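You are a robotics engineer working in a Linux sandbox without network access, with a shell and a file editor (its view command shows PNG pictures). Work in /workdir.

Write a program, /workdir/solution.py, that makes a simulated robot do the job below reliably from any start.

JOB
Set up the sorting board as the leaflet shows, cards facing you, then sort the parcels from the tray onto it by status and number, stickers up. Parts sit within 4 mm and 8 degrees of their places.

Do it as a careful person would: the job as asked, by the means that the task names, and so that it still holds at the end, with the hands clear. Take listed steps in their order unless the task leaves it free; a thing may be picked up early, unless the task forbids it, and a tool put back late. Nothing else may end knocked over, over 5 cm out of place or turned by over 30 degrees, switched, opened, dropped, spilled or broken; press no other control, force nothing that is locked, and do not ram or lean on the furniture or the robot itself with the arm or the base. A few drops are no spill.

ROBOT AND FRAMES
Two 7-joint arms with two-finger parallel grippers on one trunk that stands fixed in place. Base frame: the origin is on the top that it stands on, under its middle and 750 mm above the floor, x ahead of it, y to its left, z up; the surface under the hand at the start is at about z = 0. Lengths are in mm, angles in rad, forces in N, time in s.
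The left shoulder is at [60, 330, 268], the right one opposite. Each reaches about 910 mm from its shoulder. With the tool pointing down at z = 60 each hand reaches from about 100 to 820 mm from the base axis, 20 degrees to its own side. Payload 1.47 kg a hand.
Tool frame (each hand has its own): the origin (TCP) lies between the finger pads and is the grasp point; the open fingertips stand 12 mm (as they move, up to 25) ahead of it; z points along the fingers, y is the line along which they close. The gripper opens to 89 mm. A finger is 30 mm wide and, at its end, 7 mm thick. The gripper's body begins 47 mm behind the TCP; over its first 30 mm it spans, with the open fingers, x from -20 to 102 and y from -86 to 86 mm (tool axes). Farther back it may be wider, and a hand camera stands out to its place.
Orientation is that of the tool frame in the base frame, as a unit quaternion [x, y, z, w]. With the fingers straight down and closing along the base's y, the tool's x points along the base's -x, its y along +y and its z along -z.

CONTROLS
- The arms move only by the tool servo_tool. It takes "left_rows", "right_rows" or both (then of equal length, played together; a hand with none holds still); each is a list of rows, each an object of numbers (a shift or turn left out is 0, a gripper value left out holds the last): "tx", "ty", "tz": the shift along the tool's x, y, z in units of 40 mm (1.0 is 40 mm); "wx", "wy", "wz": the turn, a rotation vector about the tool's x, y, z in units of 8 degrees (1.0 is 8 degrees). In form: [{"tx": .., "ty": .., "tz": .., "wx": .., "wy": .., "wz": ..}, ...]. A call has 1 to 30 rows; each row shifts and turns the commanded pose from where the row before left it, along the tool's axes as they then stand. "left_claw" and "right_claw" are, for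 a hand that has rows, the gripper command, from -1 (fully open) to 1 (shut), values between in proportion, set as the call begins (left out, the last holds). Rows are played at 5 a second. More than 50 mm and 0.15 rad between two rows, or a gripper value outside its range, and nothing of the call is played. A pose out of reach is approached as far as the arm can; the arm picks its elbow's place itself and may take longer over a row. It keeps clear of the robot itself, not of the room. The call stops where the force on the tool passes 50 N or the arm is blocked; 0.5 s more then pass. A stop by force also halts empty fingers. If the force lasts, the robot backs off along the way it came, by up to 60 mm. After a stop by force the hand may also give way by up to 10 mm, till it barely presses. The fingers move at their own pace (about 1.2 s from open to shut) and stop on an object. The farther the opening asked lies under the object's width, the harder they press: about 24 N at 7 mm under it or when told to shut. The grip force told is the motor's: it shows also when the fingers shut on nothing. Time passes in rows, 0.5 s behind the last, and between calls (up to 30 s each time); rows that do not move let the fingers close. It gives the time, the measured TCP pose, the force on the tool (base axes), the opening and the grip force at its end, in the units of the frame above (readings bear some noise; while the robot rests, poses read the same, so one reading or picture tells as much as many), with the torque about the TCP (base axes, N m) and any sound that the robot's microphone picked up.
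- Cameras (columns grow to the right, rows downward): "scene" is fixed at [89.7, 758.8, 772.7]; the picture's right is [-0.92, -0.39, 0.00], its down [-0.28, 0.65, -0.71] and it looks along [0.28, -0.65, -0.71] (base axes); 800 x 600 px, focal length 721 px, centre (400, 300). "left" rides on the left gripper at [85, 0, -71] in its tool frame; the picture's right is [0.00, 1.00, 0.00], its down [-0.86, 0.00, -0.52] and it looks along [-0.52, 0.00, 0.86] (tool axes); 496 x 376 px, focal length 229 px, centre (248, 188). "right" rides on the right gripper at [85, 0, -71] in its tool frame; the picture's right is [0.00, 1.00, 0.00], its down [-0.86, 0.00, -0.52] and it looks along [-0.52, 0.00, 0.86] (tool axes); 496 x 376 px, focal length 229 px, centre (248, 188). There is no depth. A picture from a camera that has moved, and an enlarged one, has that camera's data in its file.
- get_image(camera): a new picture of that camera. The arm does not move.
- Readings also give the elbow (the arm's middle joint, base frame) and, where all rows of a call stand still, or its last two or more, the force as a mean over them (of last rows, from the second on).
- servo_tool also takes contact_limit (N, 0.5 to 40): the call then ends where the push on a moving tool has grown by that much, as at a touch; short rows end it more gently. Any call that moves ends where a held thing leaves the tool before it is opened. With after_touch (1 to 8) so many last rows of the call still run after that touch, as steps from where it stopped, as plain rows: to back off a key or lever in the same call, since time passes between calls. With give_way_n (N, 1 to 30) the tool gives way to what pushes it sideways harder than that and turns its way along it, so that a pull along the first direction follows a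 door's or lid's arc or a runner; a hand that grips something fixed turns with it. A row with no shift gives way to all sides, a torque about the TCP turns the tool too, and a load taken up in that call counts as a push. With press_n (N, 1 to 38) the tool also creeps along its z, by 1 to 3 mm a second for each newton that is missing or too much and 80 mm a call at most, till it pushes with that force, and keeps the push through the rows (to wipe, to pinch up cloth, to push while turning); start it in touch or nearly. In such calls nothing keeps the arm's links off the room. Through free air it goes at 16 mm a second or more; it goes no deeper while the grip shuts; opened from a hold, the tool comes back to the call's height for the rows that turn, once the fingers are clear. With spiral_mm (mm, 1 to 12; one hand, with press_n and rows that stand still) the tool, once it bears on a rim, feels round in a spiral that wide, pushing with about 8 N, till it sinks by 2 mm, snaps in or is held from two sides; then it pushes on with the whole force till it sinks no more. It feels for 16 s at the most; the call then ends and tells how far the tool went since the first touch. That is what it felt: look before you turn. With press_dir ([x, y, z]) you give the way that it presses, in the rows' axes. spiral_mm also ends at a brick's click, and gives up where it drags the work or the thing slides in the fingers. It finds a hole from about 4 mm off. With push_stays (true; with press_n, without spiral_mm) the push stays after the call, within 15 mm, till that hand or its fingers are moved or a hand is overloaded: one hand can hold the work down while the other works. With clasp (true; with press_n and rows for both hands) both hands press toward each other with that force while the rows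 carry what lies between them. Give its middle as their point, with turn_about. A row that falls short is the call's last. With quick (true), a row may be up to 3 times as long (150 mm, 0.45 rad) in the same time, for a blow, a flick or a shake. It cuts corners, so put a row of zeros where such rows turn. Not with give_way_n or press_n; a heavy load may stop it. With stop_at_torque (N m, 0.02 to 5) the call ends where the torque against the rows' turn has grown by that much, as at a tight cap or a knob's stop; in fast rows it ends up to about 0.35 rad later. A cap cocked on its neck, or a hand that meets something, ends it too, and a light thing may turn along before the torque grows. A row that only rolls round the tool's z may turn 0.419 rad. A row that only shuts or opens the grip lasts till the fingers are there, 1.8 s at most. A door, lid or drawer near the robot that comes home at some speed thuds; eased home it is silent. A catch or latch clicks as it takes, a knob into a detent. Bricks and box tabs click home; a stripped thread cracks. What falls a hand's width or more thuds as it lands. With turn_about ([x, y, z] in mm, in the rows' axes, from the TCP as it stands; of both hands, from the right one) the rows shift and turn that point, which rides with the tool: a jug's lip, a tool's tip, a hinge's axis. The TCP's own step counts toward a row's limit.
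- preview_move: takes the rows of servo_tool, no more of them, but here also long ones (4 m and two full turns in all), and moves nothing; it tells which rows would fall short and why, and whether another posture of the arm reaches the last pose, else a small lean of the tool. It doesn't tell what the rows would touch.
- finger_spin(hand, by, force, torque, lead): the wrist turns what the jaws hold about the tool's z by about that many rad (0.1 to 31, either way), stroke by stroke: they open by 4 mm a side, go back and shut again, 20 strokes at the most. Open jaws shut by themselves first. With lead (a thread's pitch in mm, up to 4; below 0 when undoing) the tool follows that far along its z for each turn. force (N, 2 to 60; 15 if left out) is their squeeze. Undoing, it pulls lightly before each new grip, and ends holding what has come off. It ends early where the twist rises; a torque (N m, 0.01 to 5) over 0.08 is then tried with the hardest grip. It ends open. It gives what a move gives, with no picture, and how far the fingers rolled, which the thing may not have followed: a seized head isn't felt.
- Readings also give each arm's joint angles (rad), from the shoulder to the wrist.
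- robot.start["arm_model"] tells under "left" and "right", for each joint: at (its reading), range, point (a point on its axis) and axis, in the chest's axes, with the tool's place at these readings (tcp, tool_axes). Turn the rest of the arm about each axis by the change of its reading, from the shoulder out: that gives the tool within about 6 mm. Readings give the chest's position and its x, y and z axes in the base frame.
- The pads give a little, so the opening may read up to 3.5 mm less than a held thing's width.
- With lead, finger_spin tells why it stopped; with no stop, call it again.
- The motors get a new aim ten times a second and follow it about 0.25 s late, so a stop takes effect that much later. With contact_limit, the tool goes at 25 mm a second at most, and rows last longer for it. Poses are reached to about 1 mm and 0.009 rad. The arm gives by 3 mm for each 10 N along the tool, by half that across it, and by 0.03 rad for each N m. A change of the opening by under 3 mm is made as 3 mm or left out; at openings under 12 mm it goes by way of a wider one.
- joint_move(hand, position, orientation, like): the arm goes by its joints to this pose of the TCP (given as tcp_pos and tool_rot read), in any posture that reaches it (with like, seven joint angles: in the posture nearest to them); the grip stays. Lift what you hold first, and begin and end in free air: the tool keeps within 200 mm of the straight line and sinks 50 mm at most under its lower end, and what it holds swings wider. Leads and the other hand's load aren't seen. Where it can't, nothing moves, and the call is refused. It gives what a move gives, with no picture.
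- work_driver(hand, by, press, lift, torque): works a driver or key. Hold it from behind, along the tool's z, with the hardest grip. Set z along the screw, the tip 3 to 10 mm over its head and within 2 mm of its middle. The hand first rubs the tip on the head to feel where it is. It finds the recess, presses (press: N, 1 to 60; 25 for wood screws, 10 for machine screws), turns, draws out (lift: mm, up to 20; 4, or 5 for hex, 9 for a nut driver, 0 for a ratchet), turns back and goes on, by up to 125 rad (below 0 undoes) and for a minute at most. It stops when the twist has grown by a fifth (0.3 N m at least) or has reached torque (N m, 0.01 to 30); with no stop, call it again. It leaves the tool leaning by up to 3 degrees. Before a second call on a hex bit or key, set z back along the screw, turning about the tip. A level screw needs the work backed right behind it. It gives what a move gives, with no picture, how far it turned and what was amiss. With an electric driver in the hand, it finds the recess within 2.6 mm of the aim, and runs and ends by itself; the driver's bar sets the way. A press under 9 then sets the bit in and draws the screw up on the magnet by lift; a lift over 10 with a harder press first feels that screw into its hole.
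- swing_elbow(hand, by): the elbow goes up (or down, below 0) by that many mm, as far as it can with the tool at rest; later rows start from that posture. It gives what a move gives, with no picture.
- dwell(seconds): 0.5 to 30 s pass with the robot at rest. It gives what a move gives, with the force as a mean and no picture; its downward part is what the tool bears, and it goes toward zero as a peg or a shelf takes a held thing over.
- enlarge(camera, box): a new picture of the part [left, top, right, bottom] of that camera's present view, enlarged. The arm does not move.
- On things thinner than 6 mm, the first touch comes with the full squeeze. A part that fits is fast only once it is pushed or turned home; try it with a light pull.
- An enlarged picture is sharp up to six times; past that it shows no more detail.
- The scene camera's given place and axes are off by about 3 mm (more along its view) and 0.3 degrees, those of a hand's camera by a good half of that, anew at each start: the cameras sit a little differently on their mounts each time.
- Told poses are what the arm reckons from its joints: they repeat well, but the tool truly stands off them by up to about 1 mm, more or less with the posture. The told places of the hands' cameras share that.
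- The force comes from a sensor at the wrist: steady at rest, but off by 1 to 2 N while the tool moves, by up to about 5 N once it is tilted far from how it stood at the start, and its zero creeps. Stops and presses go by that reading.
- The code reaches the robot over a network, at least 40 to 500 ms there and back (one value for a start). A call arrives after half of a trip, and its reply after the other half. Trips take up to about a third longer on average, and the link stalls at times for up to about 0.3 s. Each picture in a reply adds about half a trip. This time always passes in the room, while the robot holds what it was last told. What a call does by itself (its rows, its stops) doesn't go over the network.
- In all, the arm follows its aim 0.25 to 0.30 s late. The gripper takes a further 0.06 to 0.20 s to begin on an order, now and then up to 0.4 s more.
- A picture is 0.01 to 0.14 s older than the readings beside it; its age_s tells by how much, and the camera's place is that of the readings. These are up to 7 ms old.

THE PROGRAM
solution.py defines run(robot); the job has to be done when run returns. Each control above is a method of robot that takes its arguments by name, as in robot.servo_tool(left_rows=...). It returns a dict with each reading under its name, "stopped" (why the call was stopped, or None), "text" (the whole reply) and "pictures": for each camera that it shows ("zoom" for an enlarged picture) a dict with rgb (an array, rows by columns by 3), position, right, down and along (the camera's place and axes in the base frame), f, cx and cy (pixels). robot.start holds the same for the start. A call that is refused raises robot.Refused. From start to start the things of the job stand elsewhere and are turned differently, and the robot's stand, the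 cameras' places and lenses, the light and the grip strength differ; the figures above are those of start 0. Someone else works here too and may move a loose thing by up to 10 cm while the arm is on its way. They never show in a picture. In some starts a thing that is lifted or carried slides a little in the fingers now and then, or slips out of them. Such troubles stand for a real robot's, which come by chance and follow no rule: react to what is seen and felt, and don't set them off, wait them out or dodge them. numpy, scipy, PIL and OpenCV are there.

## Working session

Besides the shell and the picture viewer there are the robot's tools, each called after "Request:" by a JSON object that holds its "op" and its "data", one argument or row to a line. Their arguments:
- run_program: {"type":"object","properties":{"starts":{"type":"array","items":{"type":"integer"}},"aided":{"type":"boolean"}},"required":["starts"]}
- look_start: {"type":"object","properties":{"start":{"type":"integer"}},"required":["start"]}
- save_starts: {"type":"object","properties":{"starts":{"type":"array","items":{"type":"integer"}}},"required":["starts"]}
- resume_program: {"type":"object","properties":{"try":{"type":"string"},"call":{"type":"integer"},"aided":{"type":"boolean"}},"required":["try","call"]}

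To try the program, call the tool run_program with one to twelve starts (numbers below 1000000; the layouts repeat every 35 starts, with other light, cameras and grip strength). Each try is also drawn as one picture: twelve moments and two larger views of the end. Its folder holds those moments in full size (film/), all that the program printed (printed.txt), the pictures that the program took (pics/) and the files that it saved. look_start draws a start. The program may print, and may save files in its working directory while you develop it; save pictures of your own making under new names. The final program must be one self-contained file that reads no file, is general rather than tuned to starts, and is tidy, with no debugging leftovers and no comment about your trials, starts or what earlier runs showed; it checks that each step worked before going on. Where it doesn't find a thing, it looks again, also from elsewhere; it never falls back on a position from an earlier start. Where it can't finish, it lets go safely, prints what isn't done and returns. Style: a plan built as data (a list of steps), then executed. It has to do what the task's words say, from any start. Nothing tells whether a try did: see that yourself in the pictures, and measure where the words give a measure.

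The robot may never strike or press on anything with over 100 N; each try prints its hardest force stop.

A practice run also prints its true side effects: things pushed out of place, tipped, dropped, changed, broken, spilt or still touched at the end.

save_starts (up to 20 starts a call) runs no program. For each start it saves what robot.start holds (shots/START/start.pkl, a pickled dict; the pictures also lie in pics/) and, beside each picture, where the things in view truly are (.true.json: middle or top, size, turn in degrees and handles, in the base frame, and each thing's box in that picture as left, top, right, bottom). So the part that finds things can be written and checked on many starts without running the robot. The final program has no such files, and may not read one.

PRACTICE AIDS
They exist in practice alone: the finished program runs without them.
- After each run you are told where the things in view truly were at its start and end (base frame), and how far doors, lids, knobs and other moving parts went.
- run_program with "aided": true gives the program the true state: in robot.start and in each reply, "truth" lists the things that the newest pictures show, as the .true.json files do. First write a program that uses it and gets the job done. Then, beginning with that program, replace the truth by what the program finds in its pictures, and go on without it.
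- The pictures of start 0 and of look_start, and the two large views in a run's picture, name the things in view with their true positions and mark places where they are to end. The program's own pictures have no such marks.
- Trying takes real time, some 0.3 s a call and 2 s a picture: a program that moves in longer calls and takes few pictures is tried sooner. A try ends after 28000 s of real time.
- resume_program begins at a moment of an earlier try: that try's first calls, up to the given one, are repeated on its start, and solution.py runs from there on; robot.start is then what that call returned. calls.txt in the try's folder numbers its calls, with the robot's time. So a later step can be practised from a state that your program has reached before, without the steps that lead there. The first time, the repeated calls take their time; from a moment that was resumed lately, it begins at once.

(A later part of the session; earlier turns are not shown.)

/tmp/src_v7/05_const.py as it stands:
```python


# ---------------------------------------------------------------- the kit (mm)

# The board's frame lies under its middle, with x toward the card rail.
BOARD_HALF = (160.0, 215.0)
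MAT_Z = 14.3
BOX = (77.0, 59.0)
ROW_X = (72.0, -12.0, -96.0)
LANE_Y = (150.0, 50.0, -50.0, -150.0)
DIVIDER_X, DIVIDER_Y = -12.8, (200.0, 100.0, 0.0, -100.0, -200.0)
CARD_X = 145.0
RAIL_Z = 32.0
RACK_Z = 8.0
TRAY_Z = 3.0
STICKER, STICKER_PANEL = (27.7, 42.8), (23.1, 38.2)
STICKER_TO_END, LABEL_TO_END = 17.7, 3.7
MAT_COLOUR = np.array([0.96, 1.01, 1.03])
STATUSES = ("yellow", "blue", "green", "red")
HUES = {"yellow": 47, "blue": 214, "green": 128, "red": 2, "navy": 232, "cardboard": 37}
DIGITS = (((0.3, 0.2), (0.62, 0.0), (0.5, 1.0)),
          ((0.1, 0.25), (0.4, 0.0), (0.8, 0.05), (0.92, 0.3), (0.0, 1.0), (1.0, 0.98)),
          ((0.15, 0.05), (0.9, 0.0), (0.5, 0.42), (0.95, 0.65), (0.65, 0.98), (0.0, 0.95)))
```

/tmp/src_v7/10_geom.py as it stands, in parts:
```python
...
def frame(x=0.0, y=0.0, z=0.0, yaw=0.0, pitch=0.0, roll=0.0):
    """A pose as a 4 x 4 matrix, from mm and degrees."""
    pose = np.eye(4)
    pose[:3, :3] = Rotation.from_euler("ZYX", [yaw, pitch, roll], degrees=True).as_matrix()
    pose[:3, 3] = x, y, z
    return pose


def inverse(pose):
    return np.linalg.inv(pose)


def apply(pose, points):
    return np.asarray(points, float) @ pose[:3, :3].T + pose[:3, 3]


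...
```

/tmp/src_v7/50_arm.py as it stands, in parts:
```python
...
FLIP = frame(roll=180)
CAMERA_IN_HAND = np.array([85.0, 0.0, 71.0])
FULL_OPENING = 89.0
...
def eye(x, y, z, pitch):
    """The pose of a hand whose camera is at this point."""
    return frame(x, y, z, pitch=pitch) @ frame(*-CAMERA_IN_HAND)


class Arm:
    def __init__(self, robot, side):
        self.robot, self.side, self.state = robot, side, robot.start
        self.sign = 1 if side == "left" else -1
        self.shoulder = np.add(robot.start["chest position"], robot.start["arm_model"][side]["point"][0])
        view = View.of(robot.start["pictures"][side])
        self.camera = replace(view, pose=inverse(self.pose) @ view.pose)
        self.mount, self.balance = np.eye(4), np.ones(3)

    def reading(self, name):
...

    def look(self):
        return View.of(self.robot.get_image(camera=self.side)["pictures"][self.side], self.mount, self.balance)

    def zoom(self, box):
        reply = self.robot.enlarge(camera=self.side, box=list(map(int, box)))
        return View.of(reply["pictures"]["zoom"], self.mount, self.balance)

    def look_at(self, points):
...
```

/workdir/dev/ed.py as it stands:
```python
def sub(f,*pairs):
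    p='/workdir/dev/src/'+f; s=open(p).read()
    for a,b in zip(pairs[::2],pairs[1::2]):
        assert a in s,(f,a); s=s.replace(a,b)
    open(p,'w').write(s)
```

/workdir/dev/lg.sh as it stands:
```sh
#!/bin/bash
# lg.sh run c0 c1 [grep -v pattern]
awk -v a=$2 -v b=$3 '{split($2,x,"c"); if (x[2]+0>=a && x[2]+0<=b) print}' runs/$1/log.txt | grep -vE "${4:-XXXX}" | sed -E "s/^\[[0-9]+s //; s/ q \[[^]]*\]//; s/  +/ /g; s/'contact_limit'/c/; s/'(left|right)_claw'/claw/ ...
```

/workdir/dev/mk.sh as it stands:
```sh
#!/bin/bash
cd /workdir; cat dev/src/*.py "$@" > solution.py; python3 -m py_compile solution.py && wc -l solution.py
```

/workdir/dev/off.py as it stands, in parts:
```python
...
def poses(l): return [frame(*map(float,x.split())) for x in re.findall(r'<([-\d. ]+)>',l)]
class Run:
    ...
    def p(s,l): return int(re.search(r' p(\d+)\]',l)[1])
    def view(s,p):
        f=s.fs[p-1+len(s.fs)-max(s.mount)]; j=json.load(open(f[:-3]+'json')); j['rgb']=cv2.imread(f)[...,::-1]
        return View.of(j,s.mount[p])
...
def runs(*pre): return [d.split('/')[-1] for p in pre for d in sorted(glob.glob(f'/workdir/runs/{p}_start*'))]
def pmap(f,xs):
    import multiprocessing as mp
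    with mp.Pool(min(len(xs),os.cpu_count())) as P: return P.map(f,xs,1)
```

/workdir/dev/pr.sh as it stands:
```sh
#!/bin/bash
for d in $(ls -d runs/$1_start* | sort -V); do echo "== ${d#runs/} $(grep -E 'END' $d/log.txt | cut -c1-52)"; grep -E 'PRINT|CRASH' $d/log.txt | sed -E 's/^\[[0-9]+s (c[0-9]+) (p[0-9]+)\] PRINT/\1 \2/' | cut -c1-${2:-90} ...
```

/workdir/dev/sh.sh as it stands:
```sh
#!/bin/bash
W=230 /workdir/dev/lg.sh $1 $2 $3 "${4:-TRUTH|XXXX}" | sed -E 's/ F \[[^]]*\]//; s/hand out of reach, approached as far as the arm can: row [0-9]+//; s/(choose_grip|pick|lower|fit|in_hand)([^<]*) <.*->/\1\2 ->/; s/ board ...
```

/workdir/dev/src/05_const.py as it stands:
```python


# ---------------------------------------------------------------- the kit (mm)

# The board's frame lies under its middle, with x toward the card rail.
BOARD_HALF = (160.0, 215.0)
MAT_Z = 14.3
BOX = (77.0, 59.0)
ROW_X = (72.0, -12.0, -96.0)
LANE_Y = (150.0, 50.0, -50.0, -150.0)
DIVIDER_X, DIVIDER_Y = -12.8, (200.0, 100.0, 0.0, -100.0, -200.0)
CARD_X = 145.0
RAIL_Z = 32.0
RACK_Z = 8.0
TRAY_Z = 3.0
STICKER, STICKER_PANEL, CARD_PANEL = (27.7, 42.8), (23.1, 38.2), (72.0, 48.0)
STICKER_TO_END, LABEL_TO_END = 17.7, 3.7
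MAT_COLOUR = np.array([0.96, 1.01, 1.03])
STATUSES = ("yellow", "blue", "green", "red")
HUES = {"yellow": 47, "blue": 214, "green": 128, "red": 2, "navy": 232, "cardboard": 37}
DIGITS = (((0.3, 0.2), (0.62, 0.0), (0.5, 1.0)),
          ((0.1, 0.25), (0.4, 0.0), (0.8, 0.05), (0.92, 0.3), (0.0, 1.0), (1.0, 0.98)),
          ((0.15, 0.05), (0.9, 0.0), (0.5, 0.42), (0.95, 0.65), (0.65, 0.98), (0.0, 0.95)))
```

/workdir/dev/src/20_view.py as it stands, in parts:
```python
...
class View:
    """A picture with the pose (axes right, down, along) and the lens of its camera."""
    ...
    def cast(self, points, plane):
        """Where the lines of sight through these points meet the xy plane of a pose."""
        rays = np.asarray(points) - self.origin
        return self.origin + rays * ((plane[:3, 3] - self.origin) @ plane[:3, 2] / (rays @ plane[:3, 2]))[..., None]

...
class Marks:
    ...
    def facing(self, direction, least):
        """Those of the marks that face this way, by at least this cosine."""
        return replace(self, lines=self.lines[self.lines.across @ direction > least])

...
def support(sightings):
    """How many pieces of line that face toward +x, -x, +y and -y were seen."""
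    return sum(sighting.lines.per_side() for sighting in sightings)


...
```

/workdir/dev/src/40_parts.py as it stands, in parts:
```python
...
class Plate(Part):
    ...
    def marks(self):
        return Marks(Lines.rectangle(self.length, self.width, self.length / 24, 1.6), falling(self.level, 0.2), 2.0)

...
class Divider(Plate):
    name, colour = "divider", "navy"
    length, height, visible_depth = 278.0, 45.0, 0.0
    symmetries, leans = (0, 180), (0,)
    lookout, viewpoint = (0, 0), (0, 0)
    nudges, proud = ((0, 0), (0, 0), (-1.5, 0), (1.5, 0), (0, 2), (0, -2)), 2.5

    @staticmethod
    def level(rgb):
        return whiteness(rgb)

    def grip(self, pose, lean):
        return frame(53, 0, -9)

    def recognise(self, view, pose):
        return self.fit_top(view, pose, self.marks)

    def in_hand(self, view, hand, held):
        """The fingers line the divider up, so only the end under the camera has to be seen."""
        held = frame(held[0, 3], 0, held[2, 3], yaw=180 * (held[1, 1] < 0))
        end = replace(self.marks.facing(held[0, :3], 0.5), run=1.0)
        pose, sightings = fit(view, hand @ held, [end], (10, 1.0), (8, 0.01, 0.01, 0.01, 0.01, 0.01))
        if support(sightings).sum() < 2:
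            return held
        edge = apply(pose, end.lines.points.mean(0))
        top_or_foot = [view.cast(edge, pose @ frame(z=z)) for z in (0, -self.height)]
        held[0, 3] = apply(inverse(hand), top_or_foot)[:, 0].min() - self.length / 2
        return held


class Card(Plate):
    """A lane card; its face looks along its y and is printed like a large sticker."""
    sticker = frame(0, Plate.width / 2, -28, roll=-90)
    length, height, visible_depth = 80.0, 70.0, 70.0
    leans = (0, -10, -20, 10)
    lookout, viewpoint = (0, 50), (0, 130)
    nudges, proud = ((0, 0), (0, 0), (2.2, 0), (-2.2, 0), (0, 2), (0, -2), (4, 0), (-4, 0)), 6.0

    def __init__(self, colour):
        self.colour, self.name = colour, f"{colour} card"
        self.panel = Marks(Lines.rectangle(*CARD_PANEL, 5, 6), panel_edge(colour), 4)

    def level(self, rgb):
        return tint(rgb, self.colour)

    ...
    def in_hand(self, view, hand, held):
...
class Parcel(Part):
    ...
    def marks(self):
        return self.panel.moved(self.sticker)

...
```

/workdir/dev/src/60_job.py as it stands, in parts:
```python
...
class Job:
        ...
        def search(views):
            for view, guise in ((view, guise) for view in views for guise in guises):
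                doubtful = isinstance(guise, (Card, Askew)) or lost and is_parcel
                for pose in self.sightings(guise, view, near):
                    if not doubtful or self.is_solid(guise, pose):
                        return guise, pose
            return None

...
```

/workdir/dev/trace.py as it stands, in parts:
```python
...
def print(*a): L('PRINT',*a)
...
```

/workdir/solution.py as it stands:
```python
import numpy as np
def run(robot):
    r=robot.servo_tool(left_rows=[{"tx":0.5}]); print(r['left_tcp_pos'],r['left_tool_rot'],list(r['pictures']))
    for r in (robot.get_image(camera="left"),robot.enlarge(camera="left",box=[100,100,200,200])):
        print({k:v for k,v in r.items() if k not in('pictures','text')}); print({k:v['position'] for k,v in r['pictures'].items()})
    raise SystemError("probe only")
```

```bash
cd /workdir/dev; cp -r src /tmp/src_v8; python3 - <<'E'
from ed import sub
sub('05_const.py','CARD_X = 145.0','CARD_X = 144.3')
sub('50_arm.py','[85.0, 0.0, 71.0]','[85.0, 0.0, 70.0]',
'''        self.mount, self.balance = np.eye(4), np.ones(3)
''','''        self.mount, self.balance, self.offsets = np.eye(4), np.ones(3), []
''',
'''    def look(self):
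        return View.of(self.robot.get_image(camera=self.side)["pictures"][self.side], self.mount, self.balance)

    def zoom(self, box):
        reply = self.robot.enlarge(camera=self.side, box=list(map(int, box)))
        return View.of(reply["pictures"]["zoom"], self.mount, self.balance)
''','''    def view_of(self, picture):
        """The told places of camera and hand are a little off one another; the hand's is the one that counts."""
        self.offsets.append(apply(self.pose, CAMERA_IN_HAND) - picture["position"])
        position = picture["position"] + np.median(self.offsets, axis=0)
        return View.of({**picture, "position": position}, self.mount, self.balance)

    def look(self):
        return self.view_of(self.robot.get_image(camera=self.side)["pictures"][self.side])

    def zoom(self, box):
        return self.view_of(self.robot.enlarge(camera=self.side, box=list(map(int, box)))["pictures"]["zoom"])
''')
sub('40_parts.py','''        """The fingers line the divider up, so only the end under the camera has to be seen."""
        held = frame(held[0, 3], 0, held[2, 3], yaw=180 * (held[1, 1] < 0))
        end = replace(self.marks.facing(held[0, :3], 0.5), run=1.0)
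        pose, sightings = fit(view, hand @ held, [end], (10, 1.0), (8, 0.01, 0.01, 0.01, 0.01, 0.01))
        if support(sightings).sum() < 2:
            return held
        edge = apply(pose, end.lines.points.mean(0))
        top_or_foot = [view.cast(edge, pose @ frame(z=z)) for z in (0, -self.height)]
        held[0, 3] = apply(inverse(hand), top_or_foot)[:, 0].min() - self.length / 2
        return held
''','''        """The fingers line the divider up, so only the stretch under the camera has to be seen."""
        held, top = frame(held[0, 3], 0, held[2, 3], yaw=180 * (held[1, 1] < 0)), self.marks.lines
        stretch = replace(self.marks, lines=top[apply(held, top.points)[:, 0] > -20], run=1.0)
        pose, sightings = fit(view, hand @ held, [stretch], ((10, 2.4), 1.0), (8, 3, 0, 0, 0, 0))
        ahead, behind, left, right = support(sightings)
        if left + right >= 5:
            held[1, 3] = (inverse(hand) @ pose)[1, 3]
        if ahead + behind >= 2:
            end = apply(pose, held[0, :3] * self.length / 2)
            top_or_foot = [view.cast(end, pose @ frame(z=z)) for z in (0, -self.height)]
            held[0, 3] = apply(inverse(hand), top_or_foot)[:, 0].min() - self.length / 2
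        return held
''','((0, 0), (0, 0), (-1.5, 0), (1.5, 0), (0, 2), (0, -2)), 2.5','((0, 0), (0, 0), (-1.5, 0), (0, 1.3), (0, -1.3), (1.5, 0)), 2.5',
'((0, 0), (0, 0), (2.2, 0), (-2.2, 0), (0, 2), (0, -2), (4, 0), (-4, 0)), 6.0','((0, 0), (0, 0), (0, 1.3), (0, -1.3), (2.2, 0), (-2.2, 0), (4, 0), (-4, 0)), 6.0')
E
cat > d7.py <<'E'
from off import *
def one(d):
    R=Run(d); out=[]; D=Divider()
    for i,l in enumerate(R.lines):
        k=re.search(r'\. [sj] (\w) ',l)
        if k: arm=k[1]; hand=poses(l)[0]
        if 'in_hand divider' in l:
            a,b=poses(l); h=D.in_hand(R.view(R.p(l)),hand,a); out.append((h[0,3]-b[0,3],h[1,3]))
    return d,np.array(out)
for d,o in pmap(one,runs('039','041')+['047_start30']): print(d,np.abs(o[:,0]).max().round(2),o[:,1].min().round(2),o[:,1].max().round(2))
E
python3 d7.py | tr '\n' ';'; cd ..; W=150 dev/sh.sh 048_start3 222 236 "TRUTH|  fit"
```

```text
039_start140 0.13 -0.17 0.24;039_start141 0.05 0.02 0.29;039_start142 0.11 0.31 0.51;039_start143 0.14 -1.39 -0.93;039_start144 0.04 0.06 0.55;039_start145 0.07 -0.02 0.17;039_start146 0.11 0.38 0.82;039_start147 0.07 0.38 0.99;039_start148 0.05 -0.42 0.02;039_start151 0.22 -0.84 -0.51;039_start167 0.05 0.03 0.43;039_start169 0.11 -0.74 -0.21;041_start170 0.09 -0.46 0.38;041_start171 0.08 -0.3 0.15;041_start172 0.12 0.71 1.38;041_start173 0.12 -0.29 -0.04;041_start174 0.1 -1.04 -0.54;041_start181 0.12 0.71 1.1;041_start182 0.11 0.14 0.61;041_start186 0.13 1.1 1.6;041_start189 0.16 -2.11 -0.36;041_start199 0.07 -0.44 -0.21;041_start202 0.23 -1.7 -1.25;041_start204 0.06 -0.66 -0.23;047_start30 0.22 1.38 2.07;c222 p75] . s r 5 <375.5 42.3 219.3 91.8 0.2 0.2> w 88.80 0
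c223 p75] . j r 0 <311.8 42.3 388.5 0 -15.9 0.1> w 88.80 0
c226 p77] . s r 1 {claw: 0.51} <311.9 42.3 388.5 0 -15.9 0.1> w 22.00 0
c227 p77] . s r 15 <373.6 41.4 134.6 91.8 0.2 0.1> w 22.00 0
c228 p77] . s r 2 <373.9 41.9 94.1 91.9 0.1 -0.2> w 22.00 0
c229 p77] . s r 10 {c: 6} <374.1 42.3 51.8 91.9 -0.2 0.3> w 22.00 0
c230 p77] . s r 12 {c: 4} <373.7 42.7 43.9 91.9 0.1 -0.2> w 22.00 0 stopped in row 8 TOUCH
c230 p77] lower -> 0.39
c231 p77] . s r 18 {'press_n': 28} <376.7 49.1 44.2 92.1 0.1 -0.1> w 22.00 0 stops so far: 1, the hardest at 50 N stopped in row 9 (right hand): the f
c232 p77] . s r 1 {claw: 0.28} <377.1 49 43.8 91.9 0.1 -0.1> w 32.00 0 stops so far: 1, the hardest at 50 N
c233 p77] . s r 5 <377.5 48.7 134.7 91.9 0 -0.2> w 32.00 0 stops so far: 1, the hardest at 50 N
c234 p77] . s r 1 {claw: -1} <377.7 49 134.7 91.9 0 -0.2> w 88.40 0 stops so far: 1, the hardest at 50 N
c234 p77] PRINT yellow card: stopped in row 9 (right hand): the force on the tool passed its limit at 50 N (the readings are from after the stop); the
c234 p77] >> put yellow card
c235 p77] . s r 2 <376.7 48.5 220.4 91.9 -0.1 -0.2> w 88.40 0 stops so far: 1, the hardest at 50 N
c236 p77] . j r 0 <280.8 151.3 300.7 0 -23.9 -0.1> w 88.40 0 stops so far: 1, the hardest at 50 N
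```

```bash
cd /workdir; for s in 3 11 15; do echo == $s; grep -nE "press_n" runs/048_start$s/log.txt | sed -E 's/ q \[[^]]*\]//' | cut -c1-200; done; echo; W=150 dev/sh.sh 048_start3 195 325 "TRUTH| fit|bfit|\. [sj] . [0-9]+ [^{]" | cut -c1-150; grep -h press_n runs/0[34]*/log.txt | grep "28" | wc -l;  grep  press_n runs/0[34]*/log.txt | grep "passed its limit" | cut -c1-60
```

```text
== 3
323:[382s c231 p77]       . s r 18 {'press_n': 28.0} <376.7 49.1 44.2 92.1 0.1 -0.1> F [-0.7 -0.3  1.3] w 22.00 0 stops so far: 1, the hardest at 50 N stopped in row 9 (right hand): the force on the t
361:[441s c264 p88]       . s r 18 {'press_n': 28.0} <378.7 55.2 43.9 91.9 0.1 0.1> F [-0.7 -0.1  2.2] w 21.20 0 stops so far: 2, the hardest at 50 N stopped in row 9 (right hand): the force on the to
400:[505s c297 p99]       . s r 18 {'press_n': 28.0} <381.3 71.0 43.5 90.3 -0.7 -0.4> F [-2.7 -1.3 27.1] w 22.80 2 stops so far: 2, the hardest at 50 N
== 11
769:[783s c541 p194]       . s r 18 {'press_n': 28.0} <349.9 -90.0 49.8 26.2 -0.9 0.2> F [ 5.5  0.2 26.9] w 23.10 3
809:[827s c572 p205]       . s r 18 {'press_n': 28.0} <335.7 -88.1 43.3 16.2 -0.6 -0.4> F [ 0.2 -0.9  3.1] w 16.50 0 stops so far: 1, the hardest at 50 N stopped in row 11 (right hand): the force on t
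== 15
635:[707s c441 p165]       . s r 18 {'press_n': 28.0} <562.3 -367.0 30.3 -89.3 -0.8 2.4> F [ 8.1 -6.8 26.5] w 25.10 6
674:[758s c472 p176]       . s r 22 {'press_n': 28.0} <558.6 -363.6 38.8 2.1 -2.1 -0.4> F [10.8 -1.8 25.7] w 22.10 2
714:[808s c503 p187]       . s r 22 {'press_n': 28.0} <554.6 -361.9 40.0 1.7 -2.2 -0.1> F [ 9.3 -1.4 27. ] w 23.10 3
747:[842s c527 p197]       . s r 25 {'press_n': 28.0} <528.5 -348.2 52.0 2.2 0.2 0.3> F [ 0.6 -0.1  0.4] w 21.10 0 stops so far: 1, the hardest at 50 N stopped in row 7 (right hand): the force on the 
785:[897s c558 p208]       . s r 23 {'press_n': 28.0} <556.1 -350.2 25.4 -88.1 -0.2 1.3> F [ 2.1 -0.2 21.6] w 24.80 2 stops so far: 1, the hardest at 50 N
815:[932s c582 p218]       . s r 22 {'press_n': 28.0} <526.9 -348.6 52.7 2.5 0.0 -0.1> F [ 0.9 -0.5  0.5] w 22.40 0 stops so far: 2, the hardest at 50 N stopped in row 3 (right hand): the force on the

c196 p66] . s r 9 {c: 6} <547.2 -367.3 70.1 92.3 -0.2 0> w 23.70 0
c197 p66] . s r 1 {claw: 1} <547.2 -367.3 70.2 92.3 -0.2 0> w 4.80 23
c197 p66] pick yellow card -> <547.1 -367.1 76.9 92.2 0 0>
c200 p66] . s r 4 {claw: 0.67} <410.5 152.6 168 91.1 0 0> w 14.80 0
c200 p66] DROP yellow card
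c201 p66] . s r 1 {claw: -1} <410.7 152.4 168.1 91.1 -0.1 -0.1> w 88.80 0
c201 p66] PRINT yellow card: dropped on purpose
c201 p66] >> put yellow card
c206 p69] inspect yellow card False
c211 p72] find yellow card -> (fallen yellow card, <371.7 41.8 21.6 1.9 1.4 0>)
c211 p72] >> stand_up fallen yellow card <371.7 41.8 21.6 1.9 1.4 0>
c214 p74] choose_grip fallen yellow card -> (49.61, right, <-24 0 8.8 180 0 0>, 180)
c214 p74] choose_grip fallen yellow card -> (2.85, right, <0 0 4.9 0 0 0>, 0)
c219 p75] . s r 1 {claw: -1} <373.7 41.6 87.5 91.9 0.1 1.5> w 88.80 0
c221 p75] . s r 23 {c: 6} <373.4 42.5 35.9 91.9 0.5 -0.3> w 88.80 0 stopped in row 20 TOUCH
c221 p75] >> make_room fallen yellow card <373.7 42 19.5 91.9 0.6 0> <0 0 4.9 0 0 0>
c226 p77] . s r 1 {claw: 0.51} <311.9 42.3 388.5 0 -15.9 0.1> w 22.00 0
c229 p77] . s r 10 {c: 6} <374.1 42.3 51.8 91.9 -0.2 0.3> w 22.00 0
c230 p77] . s r 12 {c: 4} <373.7 42.7 43.9 91.9 0.1 -0.2> w 22.00 0 stopped in row 8 TOUCH
c230 p77] lower -> 0.39
c231 p77] . s r 18 {'press_n': 28} <376.7 49.1 44.2 92.1 0.1 -0.1> w 22.00 0 stops so far: 1, the hardest at 50 N stopped in row 9 (right hand): the f
c232 p77] . s r 1 {claw: 0.28} <377.1 49 43.8 91.9 0.1 -0.1> w 32.00 0 stops so far: 1, the hardest at 50 N
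c234 p77] . s r 1 {claw: -1} <377.7 49 134.7 91.9 0 -0.2> w 88.40 0 stops so far: 1, the hardest at 50 N
c234 p77] PRINT yellow card: stopped in row 9 (right hand): the force on the tool passed its limit at 50 N (the readings are from after the stop); the
c234 p77] >> put yellow card
c239 p80] inspect yellow card False
c244 p83] find yellow card -> (fallen yellow card, <373.3 48.4 21.8 1.7 1.4 0>)
c244 p83] >> stand_up fallen yellow card <373.3 48.4 21.8 1.7 1.4 0>
c247 p85] choose_grip fallen yellow card -> (58.59, right, <-24 0 8.8 180 0 0>, 180)
c247 p85] choose_grip fallen yellow card -> (2.84, right, <0 0 4.9 0 0 0>, 0)
c252 p86] . s r 1 {claw: -1} <374.9 48.4 87.3 91.6 0.2 1.2> w 88.40 0 stops so far: 1, the hardest at 50 N
c254 p86] . s r 24 {c: 6} <375.4 48.4 36.1 92.1 0.3 -0.2> w 88.80 0 stops so far: 1, the hardest at 50 N stopped in row 20 TOUCH
c254 p86] >> make_room fallen yellow card <375.2 48.3 19.5 91.8 0.5 0> <0 0 4.9 0 0 0>
c259 p88] . s r 1 {claw: 0.51} <312.7 48.5 388.5 -0.3 -16.1 0.2> w 21.60 0 stops so far: 1, the hardest at 50 N
c262 p88] . s r 10 {c: 6} <374.7 47.6 51.4 91.9 -0.2 0.1> w 21.60 0 stops so far: 1, the hardest at 50 N
c263 p88] . s r 11 {c: 4} <376 48.6 44.2 91.9 -0.2 0.1> w 21.60 0 stops so far: 1, the hardest at 50 N stopped in row 8 TOUCH
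c263 p88] lower -> 0.71
c264 p88] . s r 18 {'press_n': 28} <378.7 55.2 43.9 91.9 0.1 0.1> w 21.20 0 stops so far: 2, the hardest at 50 N stopped in row 9 (right hand): the fo
c265 p88] . s r 1 {claw: 0.3} <379.5 54.8 43.8 91.8 0.1 -0.1> w 31.60 0 stops so far: 2, the hardest at 50 N
c267 p88] . s r 1 {claw: -1} <378.8 55.2 135 91.8 0 -0.2> w 88.80 0 stops so far: 2, the hardest at 50 N
c267 p88] PRINT yellow card: stopped in row 9 (right hand): the force on the tool passed its limit at 50 N (the readings are from after the stop); the
c267 p88] >> put yellow card
c272 p91] inspect yellow card False
c277 p94] find yellow card -> (fallen yellow card, <377.4 54.6 23.3 1.5 0.6 1.7>)
c277 p94] >> stand_up fallen yellow card <377.4 54.6 23.3 1.5 0.6 1.7>
c280 p96] choose_grip fallen yellow card -> (56.92, right, <24 0 8.8 0 0 0>, 0)
c280 p96] choose_grip fallen yellow card -> (13.84, right, <0 0 4.9 0 0 0>, 0)
c285 p97] . s r 1 {claw: -1} <378 52.6 88.4 91.5 -1.5 0.6> w 88.80 0 stops so far: 2, the hardest at 50 N
c287 p97] . s r 24 {c: 6} <380 61.4 36.5 91 6.4 0.6> w 89.20 1 stops so far: 2, the hardest at 50 N stopped in row 22 TOUCH
c287 p97] >> make_room fallen yellow card <379.4 58.4 20.6 90.8 7 1.1> <0 0 4.9 0 0 0>
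c292 p99] . s r 1 {claw: 0.51} <317.3 58.6 388.7 -0.1 -16.2 0.1> w 22.40 0 stops so far: 2, the hardest at 50 N
c295 p99] . s r 10 {c: 6} <379.9 58.4 52.6 90.6 0 0.2> w 22.40 0 stops so far: 2, the hardest at 50 N
c296 p99] . s r 11 {c: 4} <380.2 59 44 90.6 0 0.2> w 22.40 0 stops so far: 2, the hardest at 50 N stopped in row 9 TOUCH
c296 p99] lower -> -0.62
c297 p99] . s r 18 {'press_n': 28} <381.3 71 43.5 90.3 -0.7 -0.4> w 22.80 2 stops so far: 2, the hardest at 50 N
c298 p99] . s r 1 {claw: 0.26} <380.9 70.6 44.1 90.2 -0.4 -0.2> w 32.40 0 stops so far: 2, the hardest at 50 N
c300 p99] . s r 1 {claw: -1} <376.4 64.7 117.3 90.6 0.1 -0.2> w 88.80 0 stops so far: 2, the hardest at 50 N
c300 p99] PRINT yellow card: the fingers met something
c300 p99] >> put yellow card
c305 p102] inspect yellow card False
c310 p105] find yellow card -> (fallen yellow card, <377.8 66.5 24.9 -178.8 1.1 0>)
c310 p105] >> stand_up fallen yellow card <377.8 66.5 24.9 -178.8 1.1 0>
c313 p107] choose_grip fallen yellow card -> (20.97, right, <-24 0 8.8 180 0 0>, 180)
c313 p107] choose_grip fallen yellow card -> (11.79, right, <0 0 4.9 180 0 0>, 180)
c318 p108] . s r 1 {claw: -0.78} <400.7 66.5 94.8 1.3 -1.1 0> w 78.80 0 stops so far: 2, the hardest at 50 N
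c320 p108] . s r 23 {c: 6} <403.8 66.4 29.7 0.8 0.6 0.1> w 79.60 1 stops so far: 2, the hardest at 50 N
c321 p108] . s r 1 {claw: -0.51} <404.7 67.6 31.9 0.9 0.5 0> w 73.60 14 stops so far: 2, the hardest at 50 N
c322 p108] PRINT yellow card: stopped in row 3 (right hand): the held thing left the tool; the commanded pose is now the measured one
c322 p108] >> put yellow card
39
runs/038_start130/log.txt:[320s c188 p76]       . s l 20 {'p
runs/048_start11/log.txt:[827s c572 p205]       . s r 18 {'p
runs/048_start15/log.txt:[842s c527 p197]       . s r 25 {'p
runs/048_start15/log.txt:[932s c582 p218]       . s r 22 {'p
runs/048_start3/log.txt:[382s c231 p77]       . s r 18 {'pre
runs/048_start3/log.txt:[441s c264 p88]       . s r 18 {'pre
```

```bash
cd /workdir; dev/mk.sh dev/trace.py
```

```text
1678 solution.py
```

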